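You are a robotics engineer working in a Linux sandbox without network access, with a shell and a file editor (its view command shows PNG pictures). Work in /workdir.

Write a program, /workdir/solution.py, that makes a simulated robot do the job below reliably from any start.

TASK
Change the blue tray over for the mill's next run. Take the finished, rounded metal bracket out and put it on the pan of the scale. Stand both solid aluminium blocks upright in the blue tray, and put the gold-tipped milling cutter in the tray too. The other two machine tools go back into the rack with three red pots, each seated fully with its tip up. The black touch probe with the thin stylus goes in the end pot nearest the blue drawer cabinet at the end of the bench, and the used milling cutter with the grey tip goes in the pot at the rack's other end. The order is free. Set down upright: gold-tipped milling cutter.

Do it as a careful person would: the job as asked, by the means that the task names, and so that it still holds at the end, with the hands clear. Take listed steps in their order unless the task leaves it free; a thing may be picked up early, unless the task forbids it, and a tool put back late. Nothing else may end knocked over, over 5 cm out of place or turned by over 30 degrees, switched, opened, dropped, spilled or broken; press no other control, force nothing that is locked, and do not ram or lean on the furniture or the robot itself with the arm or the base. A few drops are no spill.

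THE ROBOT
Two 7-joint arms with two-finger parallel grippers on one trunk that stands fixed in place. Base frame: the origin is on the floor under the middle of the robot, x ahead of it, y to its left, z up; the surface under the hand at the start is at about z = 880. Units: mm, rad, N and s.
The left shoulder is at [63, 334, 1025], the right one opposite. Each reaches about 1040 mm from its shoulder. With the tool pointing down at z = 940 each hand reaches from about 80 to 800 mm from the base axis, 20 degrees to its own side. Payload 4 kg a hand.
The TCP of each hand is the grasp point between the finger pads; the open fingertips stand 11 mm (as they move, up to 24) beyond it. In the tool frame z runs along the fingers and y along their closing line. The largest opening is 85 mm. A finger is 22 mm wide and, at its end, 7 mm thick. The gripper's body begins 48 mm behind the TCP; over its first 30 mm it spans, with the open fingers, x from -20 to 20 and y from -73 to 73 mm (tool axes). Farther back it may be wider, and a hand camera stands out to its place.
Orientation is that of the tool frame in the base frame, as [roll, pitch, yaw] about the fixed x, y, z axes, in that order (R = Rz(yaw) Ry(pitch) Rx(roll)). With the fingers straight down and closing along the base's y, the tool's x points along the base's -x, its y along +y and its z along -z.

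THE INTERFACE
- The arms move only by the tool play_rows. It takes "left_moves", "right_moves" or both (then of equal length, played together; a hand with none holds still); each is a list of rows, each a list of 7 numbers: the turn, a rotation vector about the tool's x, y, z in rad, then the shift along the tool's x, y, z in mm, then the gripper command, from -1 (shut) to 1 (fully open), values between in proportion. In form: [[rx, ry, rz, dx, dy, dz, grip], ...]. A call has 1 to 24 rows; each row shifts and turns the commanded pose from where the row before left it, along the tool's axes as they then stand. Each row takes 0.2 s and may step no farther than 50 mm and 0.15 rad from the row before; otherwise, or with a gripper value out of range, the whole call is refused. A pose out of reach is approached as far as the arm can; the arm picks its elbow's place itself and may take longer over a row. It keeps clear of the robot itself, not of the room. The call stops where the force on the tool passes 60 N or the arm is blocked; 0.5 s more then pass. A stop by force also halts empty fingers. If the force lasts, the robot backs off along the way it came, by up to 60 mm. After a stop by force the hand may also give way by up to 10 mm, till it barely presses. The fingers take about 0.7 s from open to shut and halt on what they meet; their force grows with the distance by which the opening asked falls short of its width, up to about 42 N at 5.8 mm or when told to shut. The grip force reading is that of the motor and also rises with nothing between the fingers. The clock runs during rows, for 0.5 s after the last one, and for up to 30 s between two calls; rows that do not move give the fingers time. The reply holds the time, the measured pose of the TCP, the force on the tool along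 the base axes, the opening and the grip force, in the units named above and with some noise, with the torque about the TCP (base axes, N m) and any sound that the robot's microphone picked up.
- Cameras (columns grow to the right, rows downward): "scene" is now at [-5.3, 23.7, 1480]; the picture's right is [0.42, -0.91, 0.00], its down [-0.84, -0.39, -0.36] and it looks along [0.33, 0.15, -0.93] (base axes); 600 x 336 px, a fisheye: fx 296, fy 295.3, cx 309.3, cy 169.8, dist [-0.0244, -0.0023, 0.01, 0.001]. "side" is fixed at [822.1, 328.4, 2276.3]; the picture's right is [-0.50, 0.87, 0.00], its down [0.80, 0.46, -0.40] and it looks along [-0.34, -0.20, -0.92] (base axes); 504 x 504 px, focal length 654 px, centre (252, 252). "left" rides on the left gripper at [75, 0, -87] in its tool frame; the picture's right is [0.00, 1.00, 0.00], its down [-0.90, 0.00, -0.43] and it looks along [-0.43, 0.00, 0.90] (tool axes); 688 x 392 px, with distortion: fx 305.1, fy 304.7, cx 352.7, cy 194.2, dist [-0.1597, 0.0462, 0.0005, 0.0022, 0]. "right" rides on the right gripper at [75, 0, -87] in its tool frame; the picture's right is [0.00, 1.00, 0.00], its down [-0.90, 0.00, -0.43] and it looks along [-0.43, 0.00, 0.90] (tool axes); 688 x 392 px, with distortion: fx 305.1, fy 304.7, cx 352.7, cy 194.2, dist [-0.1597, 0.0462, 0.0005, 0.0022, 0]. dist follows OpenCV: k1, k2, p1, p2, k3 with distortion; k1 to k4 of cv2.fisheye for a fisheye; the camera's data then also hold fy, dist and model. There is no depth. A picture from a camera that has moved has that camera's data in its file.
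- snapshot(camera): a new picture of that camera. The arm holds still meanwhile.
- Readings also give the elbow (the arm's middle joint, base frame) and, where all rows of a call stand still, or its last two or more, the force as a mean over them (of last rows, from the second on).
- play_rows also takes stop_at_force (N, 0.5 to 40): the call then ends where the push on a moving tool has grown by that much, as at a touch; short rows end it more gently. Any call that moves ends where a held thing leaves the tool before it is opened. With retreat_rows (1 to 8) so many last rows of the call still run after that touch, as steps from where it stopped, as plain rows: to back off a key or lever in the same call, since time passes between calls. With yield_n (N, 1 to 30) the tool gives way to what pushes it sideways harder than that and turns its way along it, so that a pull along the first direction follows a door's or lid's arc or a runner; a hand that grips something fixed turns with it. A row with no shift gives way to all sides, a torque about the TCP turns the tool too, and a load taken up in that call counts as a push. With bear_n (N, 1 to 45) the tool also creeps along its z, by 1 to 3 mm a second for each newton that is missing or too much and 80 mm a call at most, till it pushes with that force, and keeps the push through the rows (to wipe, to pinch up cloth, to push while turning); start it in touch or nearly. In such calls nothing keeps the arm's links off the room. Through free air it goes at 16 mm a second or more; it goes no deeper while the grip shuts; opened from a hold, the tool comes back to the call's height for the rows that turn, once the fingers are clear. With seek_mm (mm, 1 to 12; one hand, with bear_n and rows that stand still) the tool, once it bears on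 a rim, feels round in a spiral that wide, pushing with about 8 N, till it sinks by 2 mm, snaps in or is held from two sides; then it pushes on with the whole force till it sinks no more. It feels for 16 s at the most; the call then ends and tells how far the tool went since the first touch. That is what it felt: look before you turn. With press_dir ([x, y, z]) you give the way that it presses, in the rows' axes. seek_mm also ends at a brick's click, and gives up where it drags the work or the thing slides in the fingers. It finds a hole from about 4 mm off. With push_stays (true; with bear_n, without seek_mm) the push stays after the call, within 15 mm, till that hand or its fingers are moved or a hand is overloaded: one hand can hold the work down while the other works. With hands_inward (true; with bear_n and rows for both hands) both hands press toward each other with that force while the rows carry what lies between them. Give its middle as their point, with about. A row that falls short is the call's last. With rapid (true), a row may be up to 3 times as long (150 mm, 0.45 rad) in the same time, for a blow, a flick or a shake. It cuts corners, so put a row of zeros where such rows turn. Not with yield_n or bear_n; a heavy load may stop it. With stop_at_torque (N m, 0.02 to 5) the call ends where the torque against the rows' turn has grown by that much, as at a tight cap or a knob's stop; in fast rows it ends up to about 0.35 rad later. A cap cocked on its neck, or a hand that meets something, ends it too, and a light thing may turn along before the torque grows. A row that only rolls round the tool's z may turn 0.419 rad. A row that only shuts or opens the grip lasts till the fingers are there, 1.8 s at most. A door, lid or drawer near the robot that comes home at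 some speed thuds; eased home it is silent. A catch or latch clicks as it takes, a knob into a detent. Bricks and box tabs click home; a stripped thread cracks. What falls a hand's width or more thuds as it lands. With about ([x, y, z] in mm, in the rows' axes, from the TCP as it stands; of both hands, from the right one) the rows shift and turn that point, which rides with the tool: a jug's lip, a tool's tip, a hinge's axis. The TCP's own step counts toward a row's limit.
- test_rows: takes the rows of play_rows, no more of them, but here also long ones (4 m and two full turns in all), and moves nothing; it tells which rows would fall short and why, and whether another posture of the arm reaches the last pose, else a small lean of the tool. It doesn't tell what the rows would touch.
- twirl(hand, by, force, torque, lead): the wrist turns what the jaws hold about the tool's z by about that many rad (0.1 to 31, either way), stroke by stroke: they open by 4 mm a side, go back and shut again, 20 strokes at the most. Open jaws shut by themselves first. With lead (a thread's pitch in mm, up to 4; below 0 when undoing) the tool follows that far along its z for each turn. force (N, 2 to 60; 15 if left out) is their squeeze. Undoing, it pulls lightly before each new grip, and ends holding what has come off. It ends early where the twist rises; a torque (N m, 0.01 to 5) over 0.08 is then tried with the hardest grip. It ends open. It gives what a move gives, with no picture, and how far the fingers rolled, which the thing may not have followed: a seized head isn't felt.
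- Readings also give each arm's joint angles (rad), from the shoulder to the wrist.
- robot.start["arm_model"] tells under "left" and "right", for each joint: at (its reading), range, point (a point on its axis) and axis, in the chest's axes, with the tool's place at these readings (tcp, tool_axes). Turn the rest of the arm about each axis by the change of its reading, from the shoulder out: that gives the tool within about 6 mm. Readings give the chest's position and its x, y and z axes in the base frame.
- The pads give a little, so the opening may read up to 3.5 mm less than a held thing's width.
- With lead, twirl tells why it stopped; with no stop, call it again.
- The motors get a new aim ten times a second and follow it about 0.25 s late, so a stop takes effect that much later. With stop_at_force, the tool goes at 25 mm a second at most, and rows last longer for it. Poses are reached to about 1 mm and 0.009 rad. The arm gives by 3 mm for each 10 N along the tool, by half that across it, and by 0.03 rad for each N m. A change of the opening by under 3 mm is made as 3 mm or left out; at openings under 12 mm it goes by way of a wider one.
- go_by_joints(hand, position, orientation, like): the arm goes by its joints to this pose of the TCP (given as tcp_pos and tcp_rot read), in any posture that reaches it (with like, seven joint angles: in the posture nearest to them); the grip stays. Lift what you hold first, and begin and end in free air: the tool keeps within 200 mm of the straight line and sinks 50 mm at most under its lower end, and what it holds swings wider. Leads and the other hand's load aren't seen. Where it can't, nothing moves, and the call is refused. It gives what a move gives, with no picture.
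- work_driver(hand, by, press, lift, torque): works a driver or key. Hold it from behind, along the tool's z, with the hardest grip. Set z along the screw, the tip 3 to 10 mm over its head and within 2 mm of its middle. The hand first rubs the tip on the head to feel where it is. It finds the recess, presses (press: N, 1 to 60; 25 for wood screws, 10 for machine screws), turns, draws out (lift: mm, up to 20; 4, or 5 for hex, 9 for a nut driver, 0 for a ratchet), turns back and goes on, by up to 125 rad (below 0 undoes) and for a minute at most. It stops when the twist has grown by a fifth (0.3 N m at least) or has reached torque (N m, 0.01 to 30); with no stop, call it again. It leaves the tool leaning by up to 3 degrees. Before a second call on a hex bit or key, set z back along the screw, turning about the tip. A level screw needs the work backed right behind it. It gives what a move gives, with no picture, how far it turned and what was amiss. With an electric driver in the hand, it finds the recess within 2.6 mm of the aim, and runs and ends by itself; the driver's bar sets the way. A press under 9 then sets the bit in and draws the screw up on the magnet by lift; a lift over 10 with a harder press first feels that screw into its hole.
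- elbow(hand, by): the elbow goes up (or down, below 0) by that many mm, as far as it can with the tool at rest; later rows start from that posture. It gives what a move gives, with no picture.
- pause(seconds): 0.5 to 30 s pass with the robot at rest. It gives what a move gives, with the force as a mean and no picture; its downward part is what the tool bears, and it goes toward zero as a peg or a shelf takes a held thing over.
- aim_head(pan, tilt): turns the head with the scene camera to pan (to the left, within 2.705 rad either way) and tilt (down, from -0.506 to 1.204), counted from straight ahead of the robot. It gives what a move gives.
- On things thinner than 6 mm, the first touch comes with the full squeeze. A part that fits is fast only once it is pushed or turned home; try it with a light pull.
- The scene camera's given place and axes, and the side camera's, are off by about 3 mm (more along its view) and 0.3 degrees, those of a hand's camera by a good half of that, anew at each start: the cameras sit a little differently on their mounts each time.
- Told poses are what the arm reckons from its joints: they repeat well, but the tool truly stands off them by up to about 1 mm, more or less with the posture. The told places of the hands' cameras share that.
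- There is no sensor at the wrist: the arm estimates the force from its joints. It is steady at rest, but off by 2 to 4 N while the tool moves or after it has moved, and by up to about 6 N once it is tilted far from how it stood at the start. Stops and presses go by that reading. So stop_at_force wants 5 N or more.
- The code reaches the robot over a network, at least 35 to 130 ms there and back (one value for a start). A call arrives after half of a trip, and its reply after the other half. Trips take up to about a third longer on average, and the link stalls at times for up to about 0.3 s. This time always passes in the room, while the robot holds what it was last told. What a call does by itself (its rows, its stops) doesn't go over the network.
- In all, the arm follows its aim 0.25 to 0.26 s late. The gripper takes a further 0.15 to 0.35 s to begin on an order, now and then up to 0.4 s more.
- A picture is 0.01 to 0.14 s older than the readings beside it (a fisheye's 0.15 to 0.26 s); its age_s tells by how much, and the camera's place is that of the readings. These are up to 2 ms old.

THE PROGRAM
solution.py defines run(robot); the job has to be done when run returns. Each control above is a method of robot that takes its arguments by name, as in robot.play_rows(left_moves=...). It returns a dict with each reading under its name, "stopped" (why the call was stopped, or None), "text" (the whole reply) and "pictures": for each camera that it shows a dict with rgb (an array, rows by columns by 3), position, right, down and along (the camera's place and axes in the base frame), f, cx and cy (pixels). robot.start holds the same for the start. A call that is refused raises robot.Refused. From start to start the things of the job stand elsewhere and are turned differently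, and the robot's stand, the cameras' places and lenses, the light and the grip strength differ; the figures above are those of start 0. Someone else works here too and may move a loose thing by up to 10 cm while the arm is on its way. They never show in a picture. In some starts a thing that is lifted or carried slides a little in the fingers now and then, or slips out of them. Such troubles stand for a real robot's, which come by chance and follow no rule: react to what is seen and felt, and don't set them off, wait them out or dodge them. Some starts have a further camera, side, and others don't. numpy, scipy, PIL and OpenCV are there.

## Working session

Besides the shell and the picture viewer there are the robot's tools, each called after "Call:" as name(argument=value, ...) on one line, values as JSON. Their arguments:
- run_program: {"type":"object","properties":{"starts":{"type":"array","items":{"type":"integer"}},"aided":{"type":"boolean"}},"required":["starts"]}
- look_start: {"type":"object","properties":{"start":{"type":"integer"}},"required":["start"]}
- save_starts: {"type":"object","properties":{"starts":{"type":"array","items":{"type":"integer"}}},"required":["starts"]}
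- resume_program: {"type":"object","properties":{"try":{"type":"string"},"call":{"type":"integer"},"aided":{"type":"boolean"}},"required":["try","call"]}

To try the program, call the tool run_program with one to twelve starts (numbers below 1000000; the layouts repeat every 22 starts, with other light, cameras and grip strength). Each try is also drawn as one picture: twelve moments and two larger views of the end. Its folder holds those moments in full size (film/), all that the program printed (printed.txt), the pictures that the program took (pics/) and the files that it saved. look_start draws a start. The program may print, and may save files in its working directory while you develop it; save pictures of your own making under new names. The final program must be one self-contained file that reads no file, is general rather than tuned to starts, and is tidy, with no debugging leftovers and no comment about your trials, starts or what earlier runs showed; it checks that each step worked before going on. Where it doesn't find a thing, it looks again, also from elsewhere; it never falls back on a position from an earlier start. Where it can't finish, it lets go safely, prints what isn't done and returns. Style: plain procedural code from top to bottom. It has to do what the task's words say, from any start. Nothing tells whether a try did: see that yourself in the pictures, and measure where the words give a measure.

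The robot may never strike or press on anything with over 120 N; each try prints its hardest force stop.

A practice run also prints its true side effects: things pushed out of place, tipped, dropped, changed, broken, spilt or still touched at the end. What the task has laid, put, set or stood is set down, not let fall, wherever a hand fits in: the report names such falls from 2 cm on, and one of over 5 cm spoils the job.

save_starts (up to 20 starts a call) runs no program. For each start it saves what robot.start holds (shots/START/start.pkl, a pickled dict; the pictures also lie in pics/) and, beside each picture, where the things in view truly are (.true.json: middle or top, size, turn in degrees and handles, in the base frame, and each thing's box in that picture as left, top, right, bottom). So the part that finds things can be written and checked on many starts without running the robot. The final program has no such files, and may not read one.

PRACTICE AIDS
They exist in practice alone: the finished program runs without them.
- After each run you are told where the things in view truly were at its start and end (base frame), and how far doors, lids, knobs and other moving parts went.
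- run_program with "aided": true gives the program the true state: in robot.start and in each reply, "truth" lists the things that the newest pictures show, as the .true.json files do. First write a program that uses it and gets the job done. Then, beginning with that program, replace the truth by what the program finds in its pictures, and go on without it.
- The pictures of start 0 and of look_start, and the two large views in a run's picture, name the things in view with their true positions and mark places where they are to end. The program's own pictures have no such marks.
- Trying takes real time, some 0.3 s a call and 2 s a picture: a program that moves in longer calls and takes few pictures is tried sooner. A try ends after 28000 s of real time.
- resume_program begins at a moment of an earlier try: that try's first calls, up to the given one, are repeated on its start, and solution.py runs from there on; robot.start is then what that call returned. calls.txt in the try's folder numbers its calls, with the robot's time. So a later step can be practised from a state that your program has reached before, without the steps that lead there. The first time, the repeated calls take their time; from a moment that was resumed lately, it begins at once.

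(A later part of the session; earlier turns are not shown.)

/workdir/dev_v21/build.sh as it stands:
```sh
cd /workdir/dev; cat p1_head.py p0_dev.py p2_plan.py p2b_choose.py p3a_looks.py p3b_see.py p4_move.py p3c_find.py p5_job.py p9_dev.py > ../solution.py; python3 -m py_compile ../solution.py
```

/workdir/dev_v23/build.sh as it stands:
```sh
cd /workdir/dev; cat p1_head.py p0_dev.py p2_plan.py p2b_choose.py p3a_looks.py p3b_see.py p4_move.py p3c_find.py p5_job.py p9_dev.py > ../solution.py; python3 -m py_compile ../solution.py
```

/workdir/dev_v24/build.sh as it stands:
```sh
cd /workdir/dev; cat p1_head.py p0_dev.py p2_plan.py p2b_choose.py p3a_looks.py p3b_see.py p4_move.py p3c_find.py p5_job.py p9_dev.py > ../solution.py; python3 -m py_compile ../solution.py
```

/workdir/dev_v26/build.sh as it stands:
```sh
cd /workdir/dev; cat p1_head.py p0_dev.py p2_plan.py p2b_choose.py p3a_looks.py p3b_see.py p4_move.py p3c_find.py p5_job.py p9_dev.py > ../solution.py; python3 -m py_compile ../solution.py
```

```bash
cd /workdir/dev; cat p3b_see.py p4_move.py
```

```text
# ---------------------------------------------------------------- fitting things to a picture

def soft(values, edge, width):
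    return np.clip((values - edge) / width, -1, 1)


def project(view, points):
    """Columns and rows of the points in the picture; far outside it for those that the lens does not take in."""
    x, y, z = np.moveaxis((points - view["position"]) @ view["axes"], -1, 0).astype(np.float32)
    ahead = np.maximum(z, 1)
    x, y, k = x / ahead, y / ahead, view["dist"]
    square = x * x + y * y + 1e-12
    if not view["close"]:
        angle = np.arctan(np.sqrt(square))
        scale = np.polyval(np.float32([*k[3::-1], 1]), angle * angle) * angle / np.sqrt(square)
        x, y = x * scale, y * scale
    else:
        scale = np.where(square < 3.5, np.polyval(np.float32([k[4], k[1], k[0], 1]), np.minimum(square, 3.5)), 10)
        x, y = (x * scale + 2 * k[2] * x * y + k[3] * (square + 2 * x * x),
                y * scale + 2 * k[3] * x * y + k[2] * (square + 2 * y * y))
    return np.where(z > 1, view["f"] * x + view["cx"], -100), view["fy"] * y + view["cy"]


def colour_cast(camera, view, colours):
    """How far the wood of the bench top, in all of this camera's pictures so far, differs from its usual hue."""
    column, row = project(view, grid(range(260, 940, 20), range(-900, 900, 20), [BENCH]))
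    inside = (column > 0) & (column < colours.shape[1] - 1) & (row > 0) & (row < colours.shape[0] - 1)
    hues = colours[row[inside].astype(int), column[inside].astype(int)]
    hues = hues - hues[:, 1:2] - WOOD
    wood_hues[camera] = np.vstack([wood_hues[camera], hues[(np.abs(hues - [0.04, 0, -0.04]) < 0.13).all(1)]])
    return np.median(wood_hues[camera], 0)


def make_view(camera, picture):
    """The camera's data with maps of the picture: two for the direction of edges, then one for each colour."""
    axes = np.array([picture["right"], picture["down"], picture["along"]], float).T
    view = dict(picture, axes=axes, close=picture.get("model") != "fisheye", maps={}, looks=LOOKS)
    smooth = cv2.GaussianBlur(picture["rgb"].astype(np.float32), (0, 0), 0.7)
    across, down = (cv2.Sobel(np.log(smooth + 40), -1, dx, 1 - dx) / 8 for dx in (1, 0))
    xx, yy, xy = (across ** 2).sum(2), (down ** 2).sum(2), (across * down).sum(2)
    strength = cv2.dilate(xx + yy, np.ones((5, 5))) + 0.03 ** 2
    colours = np.log(smooth + 8)
    red, green, blue = np.moveaxis(colours - colour_cast(camera, view, colours), 2, 0)
    view["maps"][0] = np.dstack([
        (xx - yy) / strength, 2 * xy / strength, soft(-np.abs(red - blue), -0.24, 0.08), soft(blue - red, 0.35, 0.1),
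        soft(red - green, 0.55, 0.1), soft(green - blue, 0.32, 0.2), soft(-smooth.max(2), -70, 20),
        np.minimum(np.minimum(soft(blue - red, 0.55, 0.1), soft(green - red, 0.28, 0.05)), soft(blue, 3.95, 0.1)),
    ]).astype(np.float32)
    return view


def blurred_maps(view, pixels):
    """The maps blurred by about so many pixels, with the edges kept at their strength."""
    level = int(np.clip(np.round(np.log2(pixels) + 1), 0, 4))
    if level not in view["maps"]:
        sigma = 2.0 ** (level - 1)
        view["maps"][level] = cv2.GaussianBlur(view["maps"][0], (0, 0), sigma)
        view["maps"][level][..., :2] *= np.hypot(1, sigma)
    return view["maps"][level]


def hidden(points, eye, solids):
    """Whether the line from each point to the eye passes through one of the solids."""
    x, y, yaw, hx, hy, corner, low, top = solids.T
    turns, half = turn_z(yaw), np.c_[hx, hy, (top - low) / 2][:, None] - 0.8
    start = (points - np.c_[x, y, (low + top) / 2][:, None]) @ turns
    way = (eye - points) @ turns + 1e-9
    near, far = (-half - start) / way, (half - start) / way
    enter, leave = np.maximum(np.minimum(near, far).max(2), 0), np.minimum(np.maximum(near, far).min(2), 1)
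    nearest = np.clip(-(start * way)[..., :2].sum(2) / (way ** 2)[..., :2].sum(2), enter, leave)
    off_axis = np.linalg.norm((start + nearest[..., None] * way)[..., :2], axis=2)
    return ((enter < leave) & ((corner < hx)[:, None] | (off_axis < half[..., 0]))).any(0)


def expected_marks(view, kind, pose, blockers):
    """The marks that show at that pose, their weights for each map, and their share of all that face the camera."""
    rows, axes = view["looks"][kind], axes_of(pose)
    eye = (view["position"] - pose[:3]) @ axes
    sight = eye - rows[:, :3]
    rows = rows[np.abs((sight * rows[:, 6:9]).sum(1)) < np.sin(np.pi / 24) * np.linalg.norm(sight[:, :2], axis=1)]
    on_axis = ~rows[:, :2].any(1)
    rows = rows[on_axis | ~hidden(rows[:, :3], eye, solids_of([make_thing(kind, 0, 0, 0)]))]
    points, facing = rows[:, :3] @ axes.T + pose[:3], np.abs(rows[:, 10]).sum()
    column, row = project(view, points)
    ahead = project(view, points + rows[:, 3:6] @ axes.T / np.linalg.norm(rows[:, 3:6], axis=1, keepdims=True))
    double = 2 * np.arctan2(ahead[0] - column, row - ahead[1])
    weights = np.eye(8)[rows[:, 9].astype(int)]
    weights[:, :2] = weights[:, :1] * np.c_[np.cos(double), np.sin(double)]
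    height, width = view["rgb"].shape[:2]
    shows = (column > 2) & (column < width - 3) & (row > 2) & (row < height - 3)
    shows &= ~hidden(points, view["position"], blockers)
    seen = np.abs(rows[shows, 10]).sum()
    return rows[shows, :3], (weights * rows[:, 10:])[shows] / (0.75 * seen + 0.25 * facing), seen / facing


def agreement(view, kind, poses, blockers, coarseness):
    """How well each map shows the thing at each of the poses, which lie near each other, and the share in view."""
    middle = poses.mean(0)
    points, weights, share = expected_marks(view, kind, middle, blockers)
    if not len(points):
        return np.full((len(poses), 8), -0.125), 0.0
    column, row = project(view, points @ axes_of(poses).transpose(0, 2, 1) + poses[:, None, :3])
    far = np.linalg.norm(points.mean(0) + middle[:3] - view["position"])
    maps = blurred_maps(view, 0.5 * coarseness * view["f"] / far + 0.01)
    values = cv2.remap(maps, column.astype(np.float32), row.astype(np.float32), cv2.INTER_LINEAR)
    return np.einsum("npm,pm->nm", values, weights.astype(np.float32)), share


def refine(view, kind, pose, steps, blockers, coarseness):
    """Improve the pose by ever smaller multiples of the steps. Gives the thing, with its score and share in view."""
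    moves = grid(*[(0, -1, 1)] * len(steps)) @ steps
    for size in (0.7, 0.5, 0.5, 0.3, 0.3, 0.2, 0.12, 0.12, 0.06, 0.03):
        poses = nudged(pose, size * moves)
        pose = poses[np.argmax(agreement(view, kind, poses, blockers, size * coarseness)[0].sum(1))]
    by_map, share = agreement(view, kind, pose[None], blockers, 0)
    return dict(make_thing(kind, *pose), score=by_map.sum(), edges=by_map[0, :2].sum(), share=share,
                close=view["close"])


def score_of(fit):
    return fit["score"]


def refined(view, kind, groups, steps, blockers, coarseness, tries):
    """Fits that start from the best poses of the most promising groups."""
    scores = [agreement(view, kind, poses, blockers, coarseness)[0].sum(1) for poses in groups]
    order = np.argsort([-score.max() for score in scores])[:tries]
    return [refine(view, kind, groups[i][scores[i].argmax()], steps, blockers, coarseness) for i in order]


def best_of(kind, fits):
    return max([dict(make_thing(kind, 0, 0, 0), score=-1.0, edges=0.0, share=0.0), *fits], key=score_of)


def surplus(fit):
    """How far the fit's score exceeds that from which it is believed. From close by, colour alone is not enough."""
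    plain = fit["kind"] not in TOOLS or sits(fit)
    sure = SURE[fit["kind"]] if plain else SURE_COCKED if stands(fit) else SURE_FALLEN
    return min(fit["score"] - sure, fit["edges"] - SURE_EDGES if fit["close"] else 1)


def believed(fit, allowance=0.0):
    return surplus(fit) > -allowance


def blockers_of(view, name):
    """Everything but that thing which may hide a part of it."""
    solids = [solids_of([thing for other, thing in world.items() if other != name])]
    for hand in HANDS:
        place, tool = pose_of(hand)
        balls = np.vstack([HAND_BALLS, finger_balls(now[hand + "_gripper_width"])])
        links, radii = link_balls(frames(arms[hand], posture_of(hand)[None])[0])
        balls = np.vstack([np.c_[balls[:, :3] @ tool.T + place, balls[:, 3]], np.c_[links[0], radii]])
        balls = balls[np.linalg.norm(balls[:, :3] - view["position"], axis=1) > balls[:, 3] + 25]
        solids.append([(x, y, 0, r, r, r, z - 0.8 * r, z + 0.8 * r) for x, y, z, r in balls])
    return np.vstack(solids)


def rested(view, fit, yaw):
    """A tool's fit, put plumb and moved along the line of sight onto its support where that is within its error.

    It loses score if it is sunk in its support, or is out of balance with nothing near to prop it up.
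    """
    axis, plumb = axes_of(fit["pose"])[:, 2], tilt_of(fit) < SLIGHT_TILT
    neck, axis = fit["pose"][:3] + NECK * axis, UP if plumb else axis
    yaw = yaw if stands(fit) else np.arctan2(axis[1], axis[0])
    ahead, aside, up = axis @ turn_z(yaw)
    foot, angles = neck - NECK * axis, (yaw, np.arctan2(ahead, up), -np.arcsin(aside))
    points, sight = skin(make_thing(fit["kind"], *foot, *angles)), neck - view["position"]
    lowest = foot if plumb else points[points[:, 2].argmin()]
    drop = support_at(lowest[:2]) - lowest[2]
    if abs(drop) < 12 and (plumb or not stands(fit)):
        foot = foot + drop * sight / sight[2]
    props = solids_of([thing for name, thing in world.items() if name != fit["kind"]])
    steady = abs(drop) < 12 and (plumb or tilt_of(fit) > LYING_TILT) or distance(points, props).min() < 15
    score = fit["score"] - (0.2 if drop > 12 else 0.0 if steady else 0.1)
    return {**fit, **make_thing(fit["kind"], *foot, *angles), "close": True, "score": score}


def search(view, name, middle, reach, yaw, turn, rests=((0.0, 0),), avoid=()):
    """The best fit of the thing within reach of the middle, turned by up to turn from yaw, in one of the rests."""
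    kind, tilted = kind_of(name), np.any(rests)
    step = SEARCH_STEP[kind] * (0.7 if view["close"] else 1) * (1.3 if tilted else 1)
    across, along = np.ceil(np.broadcast_to(reach, 2) / step)
    cells = np.mgrid[-across:across + 1, -along:along + 1].reshape(2, -1).T
    taken = [world[other]["xy"] for other in ORDER if other in world and other != name and name in ORDER]
    for xy, radius in [*product(taken, [55]), *product(avoid, [25])]:
        cells = cells[np.linalg.norm(middle + step * cells - xy, axis=1) > radius]
    cells = cells[(np.abs(middle + step * cells - WORKSPACE[0]) <= WORKSPACE[1]).all(1)]
    spots = middle + step * cells
    floors = support_at(spots) if name in ORDER else np.full(len(spots), BENCH)
    tiles = (cells + 6) // 12 @ [1, 100] + 1e4 * floors
    patches = [np.c_[spots, floors, np.zeros((len(spots), 3))][tiles == tile] for tile in np.unique(tiles)]
    size, groups = PIVOT if kind in TOOLS else np.hypot(*BULK[kind][0][2:4]), []
    for tilt, height in rests:
        count = np.ceil(turn * size * (np.sin(tilt) if kind in TOOLS else 1) / step / 1.6)
        for share in np.arange(-count, count + 1) / max(count, 1):
            stance = nudged(np.zeros(6), np.array([[0, 0, 0, yaw + share * turn, tilt, 0]]))[0]
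            stance[2] += height - skin(make_thing(kind, *stance))[:, 2].min()
            groups += [patch + stance for patch in patches]
    steps, blockers = step * np.diag([1, 1, 1.5, 1 / size, 1.5 / size, 1.5 / size]), blockers_of(view, name)
    if kind not in TOOLS or not view["close"] or not groups:
        steps = steps[[0, 1] if kind in TOOLS else [0, 1, 3]]
        return best_of(kind, refined(view, kind, groups, steps, blockers, step, 8))
    looks, least_tilt = (FALLEN_LOOKS, 0.45) if rests[0][0] > MOST_TILT else (LOOKS, 0.0)
    coarseness, tries = (0.6 * step, 20) if tilted else (step, 8)
    fits = refined(dict(view, looks=looks), kind, groups, steps[[0, 1, 2, 4, 5]], blockers, coarseness, tries)
    return best_of(kind, [rested(view, fit, yaw) for fit in fits if tilt_of(fit) >= least_tilt])


def search_round(view, name, reach, turn):
    """The best fit of a known thing near where it was. A tool that fits poorly may sit on a rim, or cocked."""
    known, middle = world[name], middle_of(world[name])
    if name not in TOOLS or not view["close"]:
        return search(view, name, middle, reach, known["yaw"], turn)
    tilt, height = (0.0, 0) if sits(known) else (tilt_of(known), skin(known)[:, 2].min() - support_at(middle))
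    if not stands(known):
        rests = [(tilt + change, height) for change in (0.1, 0, -0.1)]
        return search(view, name, middle, min(reach, 30), known["yaw"], turn, rests)
    fits = [search(view, name, middle, reach, known["yaw"], np.pi, [(tilt, height)])]
    if reach > 10 and fits[0]["score"] < CLEAR_SCORE:
        fits.append(search(view, name, middle, 50, known["yaw"], np.pi, COCKED))
    return max(fits, key=surplus)


def changed_places(before, view, things):
    """Places on the bench where the view differs most from an earlier one, other than behind the things."""
    old, new = (np.log(picture["rgb"].astype(np.float32) + 30) for picture in (before, view))
    change = np.abs(cv2.GaussianBlur(new - old - np.median(new - old, (0, 1)), (0, 0), 1.5)).max(2)
    spots = grid(range(130, 1100, 10), range(-850, 850, 10), [BENCH + 28])
    column, row = (part[None].astype(np.float32) for part in project(view, spots))
    changed = cv2.remap(change, column, row, cv2.INTER_LINEAR)[0] > 0.15
    spots = spots[changed]
    spots, places = spots[~hidden(spots, view["position"], solids_of(things) + [0, 0, 0, 6, 6, 6, 0, 6]), :2], []
    while len(spots) > 4 and len(places) < 3:
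        near = np.linalg.norm(spots[:, None] - spots, axis=2) < 70
        densest = near[near.sum(1).argmax()]
        places.append(spots[densest].mean(0))
        spots = spots[np.linalg.norm(spots - places[-1], axis=1) > 90]
    return places


# ---------------------------------------------------------------- moving

def command(robot, control, **arguments):
    """Call one of the robot's controls and keep its readings. Gives the reason if it was stopped or refused."""
    try:
        now.update(getattr(robot, control)(**arguments))
    except robot.Refused as refusal:
        print("A call was refused:", refusal)
        now["stopped"] = "refused"
    return now["stopped"]


def glide(robot, hand, place, tool=None, step=30.0, **stops):
    """Go straight to the pose, or through a series of them, easing in and out. Gives the reason if it was stopped."""
    start, axes = pose_of(hand)
    places = np.vstack([start, place])
    tools = Rotation.from_matrix(np.vstack([axes[None], np.reshape(axes if tool is None else tool, (-1, 3, 3))]))
    shifts, turns = np.linalg.norm(np.diff(places, axis=0), axis=1), (tools[:-1].inv() * tools[1:]).magnitude()
    due = np.r_[0, np.maximum(shifts / step, turns / 0.12).cumsum() + 1e-6 * np.arange(1, len(places))]
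    calls = int(np.ceil(due[-1] / 22))
    count = int(np.ceil(due[-1] / calls)) + (0 if stops or due[-1] < 1.5 else 2)
    weights = np.minimum(np.minimum(np.arange(1, count + 1), np.arange(count, 0, -1)), 1 if stops else 3)
    times = np.r_[0, np.tile(weights, calls).cumsum()] / (calls * weights.sum()) * due[-1]
    places, tools = np.transpose([np.interp(times, due, column) for column in places.T]), Slerp(due, tools)(times)
    back = tools[:-1].inv()
    rows = np.c_[(back * tools[1:]).as_rotvec(), back.apply(np.diff(places, axis=0)), [grip_order[hand]] * len(back)]
    for some in np.split(rows, calls):
        if command(robot, "play_rows", **{hand + "_moves": some.tolist()}, **stops):
            return now["stopped"]
    return None


def set_opening(robot, hand, opening):
    order = float(np.clip(2 * opening / WIDE_OPEN - 1, -1, 1))
    if order != grip_order[hand]:
        grip_order[hand] = order
        command(robot, "play_rows", **{hand + "_moves": [[0, 0, 0, 0, 0, 0, order]] * 3})


def go_by_joints(robot, hand, end, solids):
    """Take the empty hand to the posture on a clear path, in pieces short enough to stay near a straight line."""
    arm = arms[hand]
    path = plan_joint_path(arm, posture_of(hand), end, solids)
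    if path is None:
        return False
    for a, b in zip(path, path[1:]):
        pieces = int(np.ceil(np.abs(b - a)[:6].max() / 0.7))
        postures = np.linspace(a, b, max(pieces, 1) + 1)[1:]
        for posture, place, tool in zip(postures, *frames(arm, postures)[2:]):
            if command(robot, "go_by_joints", hand=hand, position=place.tolist(), like=posture.tolist(),
                       orientation=Rotation.from_matrix(tool).as_euler("xyz").tolist()):
                return False
    return True


def rest_posture(hand):
    side = 1 if hand == "left" else -1
    return postures_for(arms[hand], np.array([[110.0, side * 600, 1230]]), hand_axes(side * 1.4)[None], (0,))[1][0]


def park(robot):
    """Take each hand to its side of the robot, out of the head camera's view of the bench."""
    for hand in HANDS:
        if np.abs(posture_of(hand) - rest_posture(hand)).max() > 0.1:
            go_by_joints(robot, hand, rest_posture(hand), obstacles(hand))
```

```bash
cd /workdir/dev; cat p3c_find.py p5_job.py p0_dev.py p9_dev.py
```

```text
# ---------------------------------------------------------------- finding things

def look(robot, camera):
    command(robot, "snapshot", camera=camera)
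    record(camera)  # DEV
    return make_view(camera, now["pictures"][camera])


def discover(view, name):
    """Search the whole bench for the thing, and enter it in the world if it is there."""
    (middle, reach), yaw, turn = WORKSPACE, 0.0, 0.6 if name == "scale" else np.pi / 2
    if name in ORDER and {"scale", "tray", "rack"} <= set(world):
        hosts = np.array([world[host]["xy"] for host in ("scale", "tray", "rack")])
        low, high = hosts.min(0) - [80, 330], hosts.max(0) + [380, 180]
        middle, reach = (low + high) / 2, (high - low) / 2
    if name == "bracket":
        if name in world or "tray" not in world:
            return False
        middle, reach, turn = world["tray"]["xy"], STRAY, np.pi
    if name == "rack":
        if "cabinet" not in landmarks:
            return False
        yaw = np.arctan2(*(middle - landmarks["cabinet"])[::-1])
    fit = search(view, name, middle, reach, yaw, turn, avoid=[] if view["close"] else ruled_out[name])
    note('discover', name, fit)  # DEV
    if believed(fit):
        world[name] = fit
    return believed(fit)


def relocate(view, name, reach=STRAY):
    """Bring the entry of a known thing up to date. False if the picture does not bear it out."""
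    known = world[name]
    settled = name in FIXTURES and known["close"]
    if not view["close"] and (settled or name in TOOLS and not sits(known)):
        return True
    near = far = search_round(view, name, 10, 0.06)
    if reach and (view["close"] or not believed(near, -0.08)):
        far = search_round(view, name, reach, np.pi if name == "bracket" and not view["close"] else 0.8)
    note('near', name, near); far is near or note('far', name, far)  # DEV
    moved = believed(far) and far["score"] > near["score"] + (0.03 if view["close"] else 0.12)
    if not moved and not believed(near, 0.07 if reach else 0.12):
        return settled or not view["close"] and known["close"] and near["share"] < 0.35
    fit = far if moved else near
    differs = np.linalg.norm(fit["xy"] - known["xy"]) > HEAD_ERROR.get(name, 18) or abs(fit["yaw"] - known["yaw"]) > 0.2
    if view["close"] or differs or moved and not known["close"]:
        world[name] = fit
    return True


def look_closely(robot, hand, name, reach=STRAY):
    """Measure the thing with a hand's camera, and the tray too if that shows well."""
    view = look(robot, hand)
    if "tray" in world and name != "tray":
        tray = search_round(view, "tray", 10, 0.06)
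        if believed(tray) and tray["share"] > 0.6:
            note('also', 'tray', tray)  # DEV
            world["tray"] = tray
    found = relocate(view, name, reach)
    world[name] = dict(world[name], doubted=not found)
    return found


def look_at_load(robot, hand, name):
    """Measure by a held tool's body how it has slid in the fingers, and then by its tip how it has tilted."""
    view, (ahead, aside, _) = look(robot, hand), turn_z(world[name]["yaw"]).T
    blockers, neck = blockers_of(view, name), BODY_LOOKS[name][0, 2]
    shifts = np.c_[[1.5 * ahead, 1.5 * aside, 2 * UP], np.zeros((3, 3))]
    groups = [world[name]["pose"] + grid(range(-7, 5), range(-2, 3), (z, z + 1)) @ shifts for z in range(-12, 3, 2)]
    body = best_of(name, refined(dict(view, looks=BODY_LOOKS), name, groups, shifts, blockers, 1.5, 3))
    note('load', name, body)  # DEV
    if body["score"] > 0.3:
        leans = np.array([[*-neck * ahead, 0, 1, 0], [*neck * aside, 0, 0, 1]])
        poses = body["pose"] + 0.008 * grid(range(-20, 21), range(-4, 5)) @ leans
        tip = best_of(name, refined(dict(view, looks=TIP_LOOKS), name, [poses], 0.008 * leans, blockers, 0.4, 1))
        note('tip', name, tip)  # DEV
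        tilt = tip["pose"][4] - body["pose"][4] if tip["score"] > 0.3 else 0.0
        world[name] = make_thing(name, *(body["pose"] + tilt * leans[0]))


def look_at_swing(robot, hand, name):
    """Measure how a tool that was lifted by its neck has swung about the fingers' closing line."""
    view, (place, tool) = dict(look(robot, hand), looks=SWUNG_LOOKS), pose_of(hand)
    swings = Rotation.from_matrix(tool) * Rotation.from_rotvec(np.outer(np.pi - np.arange(0.1, 1.2, 0.03), [0, 1, 0]))
    poses, shifts = np.c_[place - swings.apply(NECK * UP), swings.as_euler("ZYX")], np.c_[2 * tool.T, np.zeros((3, 3))]
    groups = [pose + grid(range(-8, 7), range(-1, 2), range(-6, 9)) @ shifts for pose in poses]
    fit = best_of(name, refined(view, name, groups, shifts, blockers_of(view, name), 1, len(groups)))
    note('!! swing', name, fit)  # DEV
    world[name] = make_thing(name, *fit["pose"])


def hover_over(robot, xy):
    """Take a hand to where its camera looks down on that place. Gives the hand, or None if neither gets there."""
    for hand in HANDS if xy[1] > 0 else HANDS[::-1]:
        arm, solids = arms[hand], obstacles(hand)
        heading = np.arctan2(*(xy - arm["shoulder"][:2])[::-1])
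        tools = np.array([hand_axes(heading + turn, lean) for lean in (0.44, 0.1, 0.8, 1.1) for turn in (0, -0.8, 0.8)])
        numbers, postures = postures_for(arm, np.r_[xy, BENCH + 60] - tools @ FOCUS, tools, (0, -0.4, 0.4))
        if len(postures):
            room = np.minimum(clearance(arm, postures, solids), 1000 * (1 - strain(arm, postures, 0.0)))
            pick = np.argmax(np.minimum(room, 45) - numbers - 3 * np.abs(postures[:, [2, 4]]).sum(1))
            if room[pick] > 20 and go_by_joints(robot, hand, postures[pick], solids):
                return hand
    return None


def find_scale(robot):
    """Find the one tall thing near the arms before they move."""
    fits = []
    for pan in (0.6, -0.6, 0.9, 0.2):
        command(robot, "aim_head", pan=pan, tilt=0.9)
        fits.append(search(look(robot, "scene"), "scale", *WORKSPACE, 0.0, 0.6))
        note('first', 'scale', fits[-1])  # DEV
        if believed(fits[-1]):
            break
    best = max(fits, key=score_of)
    world["scale"] = dict(best, doubted=not believed(best))


def find_cabinet(robot):
    """Turn each parked hand outward and look for the cabinet's blue beyond the bench's ends."""
    spots = np.mgrid[-200:1400:15, 1200:2400:15, BENCH:BENCH + 1].reshape(3, -1).T
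    for bend in (1.25, 0.95, 1.5):
        sightings = []
        for hand, side in zip(HANDS, (1, -1)):
            if go_by_joints(robot, hand, rest_posture(hand) - bend * np.eye(7)[5], obstacles(hand)):
                view, beyond = look(robot, hand), spots * [1, side, 1]
                column, row = (part[None].astype(np.float32) for part in project(view, beyond))
                blue = cv2.remap(view["maps"][0], column, row, cv2.INTER_NEAREST)[0, :, STEEL_BLUE]
                sightings.append(beyond[blue > 0, :2])
        sightings.sort(key=len)
        log('cabinet', [(len(s), s.mean(0) if len(s) else 0) for s in sightings])  # DEV
        if sightings and len(sightings[-1]) > 100 + 2 * sum(map(len, sightings[:-1])):
            landmarks["cabinet"] = sightings[-1].mean(0)
            return


def needs_closer_look(name):
    """Whether the entry is in doubt, or rests on the head's camera and is faint, counts as done or is the tray."""
    thing = world[name]
    if thing.get("doubted") or thing["close"] or name in FIXTURES:
        return thing.get("doubted")
    return name == "tray" or is_home(name) or not believed(thing, -0.04)


def find_dropped(robot, name, places):
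    """Look down on the places for a tool that stands, lies or leans there, till one fits clearly."""
    fits = []
    for xy in places:
        hand = not any(believed(fit, -0.14) for fit in fits) and hover_over(robot, xy)
        if hand:
            view = look(robot, hand)
            found = [search(view, name, xy, 70, 0.0, np.pi, rests) for rests in (LYING, LEANING, COCKED)]
            for fit in found: note('!! fallen', name, fit)  # DEV
            fits += [fit for fit in found if believed(fit) and fit["share"] > 0.5]
            park(robot)
    if fits:
        world[name] = max(fits, key=surplus)


def find_missing(robot):
    """Go over the bench with the hands' cameras for things that are not in the world."""
    for xy in LOOKOUTS:
        missing = [name for name in SEARCH_ORDER if name not in world and name not in given_up]
        missing and log('   !! missing', missing)  # DEV
        hand = missing and hover_over(robot, xy)
        if hand:
            view = look(robot, hand)
            for name in missing:
                discover(view, name)
            park(robot)
    given_up.update(set(SEARCH_ORDER) - set(world))


def survey(robot, earlier_view=None, earlier_world=()):
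    """Bring the world up to date with the head's camera, and with a hand's for whatever that leaves in doubt."""
    park(robot)
    view = look(robot, "scene")
    for name in SEARCH_ORDER:
        if name not in world:
            discover(view, name)
        elif not relocate(view, name) and name not in FIXTURES:
            world[name] = dict(world[name], doubted=True)
    for name in [name for name in SEARCH_ORDER if name in world and needs_closer_look(name)]:
        log('   closer look', name)  # DEV
        hand = hover_over(robot, middle_of(world[name]))
        if hand and not look_closely(robot, hand, name):
            ruled_out[name].append(world.pop(name)["xy"])
        park(robot)
    for name in TOOLS:
        if name in earlier_world and name not in world:
            places = changed_places(earlier_view, view, [*earlier_world.values(), *world.values()])
            around = ruled_out[name][-1] + STRAY * np.vstack([[0, 0], spokes(6)[:, :2]])
            find_dropped(robot, name, [*places, middle_of(earlier_world[name]), *around])
    find_missing(robot)
    return view, dict(world)


# ---------------------------------------------------------------- the steps of a transfer

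def margin_of_move(hand, place, tool, name):
    """The least margin of the hand's straight way to a pose at the thing."""
    (start, axes), thing = pose_of(hand), world[name]
    turn = Rotation.from_matrix(tool @ axes.T).as_rotvec()
    return sweep(arms[hand], posture_of(hand)[None], start[None], axes[None], place - start, turn, 6,
                 obstacles(hand, name), room_for_fingers(thing), solids_of([thing]))[1][0]


def holds(hand, name):
    return abs(now[hand + "_gripper_width"] - WIDTH[kind_of(name)]) < 6 and now[hand + "_grip_force"] > 8


def move_load(robot, hand, name, poses, **how):
    """Bring the held thing to a pose, or through several, and keep its entry up to date. True if it got there."""
    place, tool = pose_of(hand)
    offset, axes = (world[name]["pose"][:3] - place) @ tool, tool.T @ axes_of(world[name]["pose"])
    tools = axes_of(poses) @ axes.T
    stopped = glide(robot, hand, poses[..., :3] - tools @ offset, tools, **how)
    place, tool = pose_of(hand)
    world[name] = make_thing(world[name]["kind"], *(place + tool @ offset),
                             *Rotation.from_matrix(tool @ axes).as_euler("ZYX"))
    st(hand, 'move')  # DEV
    holds(hand, name) or log('   !! lost', name, world[name]['pose'])  # DEV
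    return not stopped and holds(hand, name)


def shift_between(before, after):
    return np.linalg.norm(skin(before) - skin(after), axis=1).max()


def fingers_round(robot, hand, name, place, tool):
    """Go the last stretch to the thing, minding any touch, and see that it is still there."""
    aimed = world[name]
    set_opening(robot, hand, WIDE_OPEN if stands(aimed) else WIDTH[name] + RELEASE / 2)
    touched = glide(robot, hand, place, tool, step=5, stop_at_force=10) or glide(robot, hand, place, tool)
    st(hand, 'down')  # DEV
    if not stands(aimed):
        return np.linalg.norm((pose_of(hand)[0] - aimed["pose"][:3]) @ axes_of(aimed["pose"])[:, :2]) < 16
    seen = not touched and look_closely(robot, hand, name, reach=0)
    return seen and shift_between(aimed, world[name]) < (5 if name in TOOLS else 9)


def reach_for(robot, plan):
    """Bring the open fingers round the thing, after measuring it from close by."""
    name, hand, planned = plan["name"], plan["hand"], world[plan["name"]]
    if not go_by_joints(robot, hand, plan["start"], obstacles(hand)):
        return False
    for _ in range(3 if stands(planned) else 1):
        if not look_closely(robot, hand, name) or shift_between(planned, world[name]) > 25:
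            return False
        place, tool = (part[plan["grip"]] for part in grips_on(world[name])[:2])
        above = place - STANDOFF * tool[:, 2]
        if glide(robot, hand, above, tool) or margin_of_move(hand, place, tool, name) < (0 if stands(planned) else -4):
            return False
        if fingers_round(robot, hand, name, place, tool):
            return True
        glide(robot, hand, above, tool, step=15)
        set_opening(robot, hand, WIDE_OPEN)
    return False


def plan_carry(hand, name, goals):
    """A route for the held thing to one of the goals, or None."""
    place, tool = pose_of(hand)
    best = best_carry(arms[hand], posture_of(hand)[None], place[None], tool[None], np.zeros(1), world[name], goals,
                      obstacles(hand, name), least=0)
    return best["route"] if best else None


def carry(robot, hand, name, route):
    """Lift the thing and take it along the route till it hangs over the goal."""
    return move_load(robot, hand, name, route[1], step=15) and move_load(robot, hand, name, route[2:-1])


def lower_by_touch(robot, hand, name, end):
    """Lower the thing till something bears it. Gives how far it then is above the pose where it is to end."""
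    for _ in range(3):
        before = world[name]["z"]
        move_load(robot, hand, name, at_height(end, end[2] - 25), step=2.5, stop_at_force=7)
        if world[name]["z"] < end[2] + 3 or before - world[name]["z"] < 2 or not holds(hand, name):
            break
    return world[name]["z"] - end[2]


def feel_for_pot(robot, hand, name):
    """Let the tool, which bears on the rim of its pot, find the hole."""
    place, tool = pose_of(hand)
    command(robot, "play_rows", **{hand + "_moves": [[0, 0, 0, 0, 0, 0, grip_order[hand]]] * 3},
            bear_n=10, seek_mm=6, press_dir=(-UP @ tool).tolist())
    st(hand, 'seek')  # DEV
    pose = world[name]["pose"]
    world[name] = make_thing(world[name]["kind"], *(pose[:3] + pose_of(hand)[0] - place), *pose[3:])


def set_down(robot, hand, name, end):
    """Set down the thing, which hangs over its goal. Where it meets something too soon it is lifted again."""
    into_pot, hanging = end[2] == POT_FLOOR, world[name]["z"]
    if name in TOOLS:
        across = pose_of(hand)[1][:, 1]
        end = np.r_[end[:3], np.arctan2(across[0], -across[1]), 0, 0]
        world[name] = make_thing(name, *world[name]["pose"][:3], end[3])
    near = at_height(end, min(hanging, (POT_RIM if into_pot else end[2]) + 20))
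    for attempt in range(3):
        if name in TOOLS and pose_of(hand)[1][2, 0] > -0.1:
            look_at_load(robot, hand, name)
        for _ in range(2):
            move_load(robot, hand, name, near, step=5, stop_at_force=15)
            if not holds(hand, name):
                return False
        short = lower_by_touch(robot, hand, name, end)
        if short > 20 and into_pot and attempt and holds(hand, name):
            feel_for_pot(robot, hand, name)
            short = lower_by_touch(robot, hand, name, np.r_[world[name]["xy"], end[2:]])
        if short < (10 if into_pot else 40) or not holds(hand, name):
            return holds(hand, name)
        move_load(robot, hand, name, np.r_[world[name]["xy"], hanging, end[3:]], step=10)
    return False


def deliver(robot, hand, name, route):
    """Carry the thing along the route and set it down at the end, following the tray if that has been moved."""
    for _ in range(3):
        if route is None or not carry(robot, hand, name, route):
            return False
        if route[-1, 2] == TRAY_FLOOR:
            before = world["tray"]
            relocate(look(robot, "scene"), "tray")
            if world["tray"] is not before:
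                log('   !! tray moved')  # DEV
                route = plan_carry(hand, name, home_goals(name))
                continue
        return set_down(robot, hand, name, route[-1])
    return False


def lift(robot, hand, name, route):
    """Lift the thing to its route, or set it down again at once if it sags in the fingers. True if it is aloft."""
    start, width = world[name], now[hand + "_gripper_width"]
    move_load(robot, hand, name, route[1], step=15)
    sagged = holds(hand, name) and sits(start) and now[hand + "_gripper_width"] < width - SAG
    sagged and log('   !! sagged')  # DEV
    return not (sagged and set_down(robot, hand, name, stood(start)["pose"])) and holds(hand, name)


def put_aside(robot, hand, name, more_goals=()):
    """Stand the held thing on the open bench; failing that, lower it where it is."""
    route = plan_carry(hand, name, [*bench_goals(name), *more_goals])
    if not deliver(robot, hand, name, route) and holds(hand, name):
        lower_by_touch(robot, hand, name, at_height(world[name]["pose"], BENCH))


def let_go(robot, hand, name):
    """Open the fingers, draw the hand back along them, and see where the thing is."""
    slipped[name] = not holds(hand, name)
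    set_opening(robot, hand, WIDTH[world[name]["kind"]] + (RELEASE if stands(world[name]) else RELEASE / 2))
    st(hand, 'open')  # DEV
    place, tool = pose_of(hand)
    glide(robot, hand, place - STANDOFF * tool[:, 2], step=20)
    set_opening(robot, hand, WIDE_OPEN)
    if stands(world[name]):
        world[name] = stood(world[name])
    look_closely(robot, hand, name)


def transfer(robot, plan):
    """Move one thing as planned. What cannot be delivered is put aside, or back where it was."""
    name, hand, end = plan["name"], plan["hand"], plan["route"][-1].copy()
    host = HOMES[kind_of(name)][0]
    before = world.get(host)
    if end[2] == POT_FLOOR:
        if not (go_by_joints(robot, hand, plan["end"], obstacles(hand)) and look_closely(robot, hand, host)):
            return
    if not reach_for(robot, plan):
        return
    if end[2] == FLOORS[host][0]:
        end[:2] = spot_on(world[host], *local_to(before, end))
    set_opening(robot, hand, 0)
    st(hand, 'shut')  # DEV
    start, route = world[name], plan_carry(hand, name, [make_goal(make_thing(kind_of(name), *end), 2 * np.pi, 0)])
    aloft = route is not None and holds(hand, name) and lift(robot, hand, name, route)
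    if aloft and not deliver(robot, hand, name, route) and holds(hand, name):
        put_aside(robot, hand, name, [make_goal(start, 2 * np.pi, 30)])
    let_go(robot, hand, name)


def stand_up(robot, plan):
    """Lift a fallen tool by its neck, so that it swings nearly upright, and stand it on the bench."""
    name, hand = plan["name"], plan["hand"]
    if not reach_for(robot, plan):
        return
    set_opening(robot, hand, 0)
    st(hand, 'shut')  # DEV
    place, here = pose_of(hand)[0], make_thing(name, *middle_of(world[name]), BENCH)
    around = solids_of([thing for other, thing in world.items() if other != name])
    room = support_at(here["xy"]) == BENCH and distance(skin(here), around).min() > 12
    if holds(hand, name):
        glide(robot, hand, place + HOIST * UP, step=10)
        st(hand, 'hoist')  # DEV
    if holds(hand, name):
        look_at_swing(robot, hand, name)
        put_aside(robot, hand, name, [make_goal(here, np.pi / 6, 0)] if room else [])
    let_go(robot, hand, name)


def drag_clear(robot, plan):
    """Take a fallen tool by its shank and draw it over the bench to where the hand can get at its neck."""
    name, hand = plan["name"], plan["hand"]
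    if not reach_for(robot, plan):
        return
    set_opening(robot, hand, 0)
    st(hand, 'shut')  # DEV
    if holds(hand, name):
        end = world[name]["pose"] + plan["route"][1] - plan["route"][0]
        move_load(robot, hand, name, end, step=5, stop_at_force=25)
    let_go(robot, hand, name)


# ---------------------------------------------------------------- the job

def next_transfer():
    """The plan for the next thing that is not home, or has slipped there instead of being set down.

    Fallen tools come first. The gold cutter, which is in the hand's way in the tray, and what keeps failing wait.
    """
    left = [name for name in ORDER if name in world and (slipped[name] or not is_home(name))]
    ranks = {name: attempts[name] // 5 - (not stands(world[name])) for name in left}
    if "gold" in left and stands(world["gold"]) and {"bracket", *BLOCKS} & set(left):
        ranks["gold"] += 1
    plans = (choose_transfer([name for name in left if ranks[name] == rank]) for rank in sorted(set(ranks.values())))
    return next(filter(None, plans), None)


def run(robot):
    now.update(robot.start)
    arms.update({hand: make_arm(robot.start, hand) for hand in HANDS})
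    find_scale(robot)
    park(robot)
    find_cabinet(robot)
    command(robot, "aim_head", pan=0.1, tilt=0.9)
    park(robot)
    discover(look(robot, "scene"), "scale")
    seen = survey(robot)
    for _ in range(MOST_TRANSFERS):
        plan = next_transfer()
        if not plan:
            break
        log_plan(plan)  # DEV
        name, before = plan["name"], world[plan["name"]]
        attempts[name] += 1
        if stands(before):
            transfer(robot, plan)
        elif plan["route"][1, 2] > before["z"] + HOIST / 2:
            stand_up(robot, plan)
        else:
            drag_clear(robot, plan)
        seen = survey(robot, *seen)
        if name in world and np.linalg.norm(world[name]["xy"] - before["xy"]) < 20:
            setbacks[plan["hand"]].append(frames(arms[plan["hand"]], plan["start"][None])[2][0])
    left = [name for name in ORDER if not is_home(name)]
    print("Not done: " + ", ".join(left) if left else "The tray is changed over.")


import pickle, time
np.set_printoptions(precision=2, suppress=True, linewidth=220)
DATA, LOG = [], []
def log(*a):
    line = ' '.join(str(x) for x in a); LOG.append('%.0f %s' % (now.get('time', 0), line))
    if '!!' in line: print(LOG[-1][:150])
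def st(h, tag):
    log('    ', tag, pose_of(h)[0], 'F', now[h + '_force'], 'w', now[h + '_gripper_width'], now[h + '_grip_force'], now['stopped'] or '', now.get('sound') or '')
    if now['stopped'] and 'as much as' not in now['stopped']: log('   !! stop', tag, now['stopped'])
def record(camera):
    import inspect
    pic = {k: v for k, v in now['pictures'][camera].items() if k != 'rgb'}
    pic['png'] = cv2.imencode('.png', np.ascontiguousarray(now['pictures'][camera]['rgb']))[1]
    f = inspect.stack()[2]; tag = f.function + ' ' + str(f.frame.f_locals.get('name', '') if f.function != 'survey' else '')
    log('  pic', len(DATA), camera, tag)
    DATA.append(dict(tag=tag.strip(), cam=camera, now={k: v for k, v in now.items() if k not in ('pictures', 'text', 'truth')}, pic=pic, truth=now.get('truth'), world=dict(world), grip=dict(grip_order)))
def note(what, name, fit):
    if fit['score'] == -1: return log('    ', what, name, 'nothing')
    W = true_world(now['truth']) if now.get('truth') else {}
    e = [fit['pose'][:3] - W[m]['pose'][:3] for m in W if kind_of(m) == kind_of(name)]
    log('    ', what, name, 'score %.2f share %.2f' % (fit['score'], fit['share']), fit['pose'], *(['err', min(e, key=np.linalg.norm)] if e else []))
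def true_world(tr):
    W = {}; pots = {}; blocks = []
    for t in tr:
        n = t['name']; p = np.array(t.get('centre', t.get('top'))[:2], float); y = np.radians(t.get('yaw', 0)); z = t.get('foot_top_z', [880])[0]; tilt = np.radians(t.get('tilt', 0))
        if n == 'milled bracket': W['bracket'] = make_thing('bracket', *p, z, y - np.pi, tilt)
        elif n == 'aluminium block': blocks.append(make_thing('block', *p, z, y, tilt))
        elif n == 'parts scale pan': W['scale'] = make_thing('scale', *p, 880., y - np.pi / 2)
        elif n == 'parts tray': W['tray'] = make_thing('tray', *p, 880., y)
        elif n == 'touch probe': W['probe'] = make_thing('probe', *p, z, 0, tilt)
        elif n == 'used milling cutter': W['used'] = make_thing('used', *p, z, 0, tilt)
        elif n == 'gold-tipped milling cutter': W['gold'] = make_thing('gold', *p, z, 0, tilt)
        elif 'rack pot' in n: pots[n[0]] = p
    if pots: W['rack'] = make_thing('rack', *np.mean([p + [0, 120 if k == 'l' else -120] for k, p in pots.items()], 0), 880., np.pi / 2)
    pairs = sorted((np.linalg.norm(b['xy'] - world[n]['xy']) if n in world else 130, i, n) for i, b in enumerate(blocks) for n in BLOCKS)
    taken = set()
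    for d, i, n in pairs:
        if i not in taken and n not in W: W[n] = blocks[i]; taken.add(i)
    return W
def log_plan(plan):
    t = world[plan['name']]
    if stands(t): log('==', plan['name'], plan['hand'], 'lean', GRIPS[t['kind']][plan['grip'] // (12 if plan['name'] in TOOLS else 2)][0], np.r_[plan['route'][11, :3], plan['route'][-1, :4]].round(1), 'merit %.0f' % plan['merit'])
    else: log('==', plan['name'], plan['hand'], 'neck' if plan['grip'] < 40 else 'shank', [int(i) for i in (np.unravel_index(plan['grip'], (4, 5, 2)) if plan['grip'] < 40 else np.unravel_index(plan['grip'] - 40, (7, 7, 2)))], (plan['route'][1] - plan['route'][0])[:4].round(1), 'merit %.0f' % plan['merit'])


job = run
def run(robot):
    t0 = time.time()
    try: job(robot)
    finally:
        print('sim %.0f s, real %.0f s, %d pictures' % (now['time'], time.time() - t0, len(DATA)), ' '.join(l.split()[2][:2] + l.split()[3 + (l.split()[3] == 'block')][0] for l in LOG if ' == ' in l))
        pickle.dump(DATA, open('data.pkl', 'wb')); open('log.txt', 'w').write('\n'.join(LOG))
```

```bash
cd /workdir; sh dev/build.sh; cat /tmp/r635b.py; cat /tmp/dd.py; cat /tmp/ed.py; ls -d /workdir/*/ ; ls /workdir/tries 2>/dev/null | tail -20
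```

```text
exec(open('/tmp/dd.py').read())
import time
D=data('/workdir/runs/028_start635'); ims=[]
for i in (38,40,41,52):
    d=D[i]; v=use(d); world.pop('used',None)
    for rests in ([(1.83,0)],[(1.52,0)],FALLEN):
        t0=time.time(); f=search(v,'used',np.array([790.,0]),70,0.0,np.pi,rests); print(i,rests[0],len(rests),round(f['score'],2),round(f['edges'],2),f['pose'],'%.1f'%(time.time()-t0))
        if rests==[(1.83,0)]:
            vv=dict(v,looks=FALLEN_LOOKS); im=overlay(vv,'used',f,k=2); c,r=project(v,np.array([[770.,0,900]])); x,y=int(np.clip(c[0]*2,200,1176)),int(np.clip(r[0]*2,200,584)); ims.append(im[y-200:y+200,x-200:x+200])
cv2.imwrite('/tmp/v/a.png',np.hstack(ims))
import pickle,sys,cv2,numpy as np,glob
sys.path.insert(0,'/tmp'); sys.path.insert(0,'/workdir/dev')
from mont import mont
def data(run):
    D=pickle.load(open(run+'/data.pkl','rb'))
    for d in D: d['run']=run.split('/')[-1]
    return D
def rgb(d): return cv2.imdecode(d['pic']['png'],1)
def bgr(d): return rgb(d)[:,:,::-1].copy()
exec(''.join(open(f'/workdir/dev/{f}.py').read() for f in('p1_head','p0_dev','p2_plan','p2b_choose','p3a_looks','p3b_see','p4_move','p3c_find')))
def pic(d):
    c=dict(d['pic']); c['rgb']=rgb(d)
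    for k in('position','right','down','along'): c[k]=np.array(c[k],float)
    return c
def tworld(d):
    world.clear(); world.update(d['world']); return true_world(d['truth'])
def alldata(pat='runs/01[12]_*'):
    return [d for r in sorted(glob.glob('/workdir/'+pat)) for d in data(r)]
_st=pickle.load(open('/workdir/shots/0/start.pkl','rb'))
for h in HANDS: arms[h]=make_arm(_st,h)
def setup(d):
    """world = truth (with remembered things), now = readings; gives the view"""
    W=tworld(d); world.update(W); now.update(d['now']); return make_view(pic(d)),W
def overlay(view,name,t,im=None,k=2):
    if im is None: im=cv2.resize(view['rgb'][:,:,::-1],None,fx=k,fy=k,interpolation=cv2.INTER_CUBIC)
    P,w,sh=expected_marks(view,t['kind'],t['pose'],blockers_of(view,name))
    c,r=project(view,P@axes_of(t['pose']).T+t['pose'][:3])
    for a,b,x in zip(c,r,w): cv2.circle(im,(int((a+.5)*k),int((b+.5)*k)),1,(0,255,0) if x[:2].any() else (255,0,255) if x.sum()>0 else (0,255,255),-1)
    return im
_mv=make_view; _casts={}
def view_of(d):
    """a view with the cast pooled over the run's earlier pictures of that camera"""
    key=(d['run'],d['cam'])
    if key not in _casts:
        wood_hues[d['cam']]=np.zeros((40,3))
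        for e in [e for e in data('/workdir/runs/'+d['run']) if e['cam']==d['cam']][:5]: _mv(d['cam'],pic(e))
        _casts[key]=wood_hues[d['cam']]
    wood_hues[d['cam']]=_casts[key]
    return _mv(d['cam'],pic(d))
def setup(d):
    W=tworld(d); world.update(W); now.update(d['now']); return view_of(d),W
def use(d):
    now.update(d['now']); world.clear(); world.update(d['world']); return view_of(d)
import os; os.chdir('/workdir/dev')
def sub(f,a,b):
    s=open(f).read(); assert s.count(a)==1,(f,a,s.count(a)); open(f,'w').write(s.replace(a,b))
def cut(f,a,b,new):
    s=open(f).read(); i=s.index(a); j=s.index(b,i) if b else len(s); open(f,'w').write(s[:i]+new+s[j:])
/workdir/__pycache__/
/workdir/dev/
/workdir/dev_v14/
/workdir/dev_v19/
/workdir/dev_v21/
/workdir/dev_v23/
/workdir/dev_v24/
/workdir/dev_v26/
/workdir/pics/
/workdir/runs/
/workdir/shots/
/workdir/start0/
```

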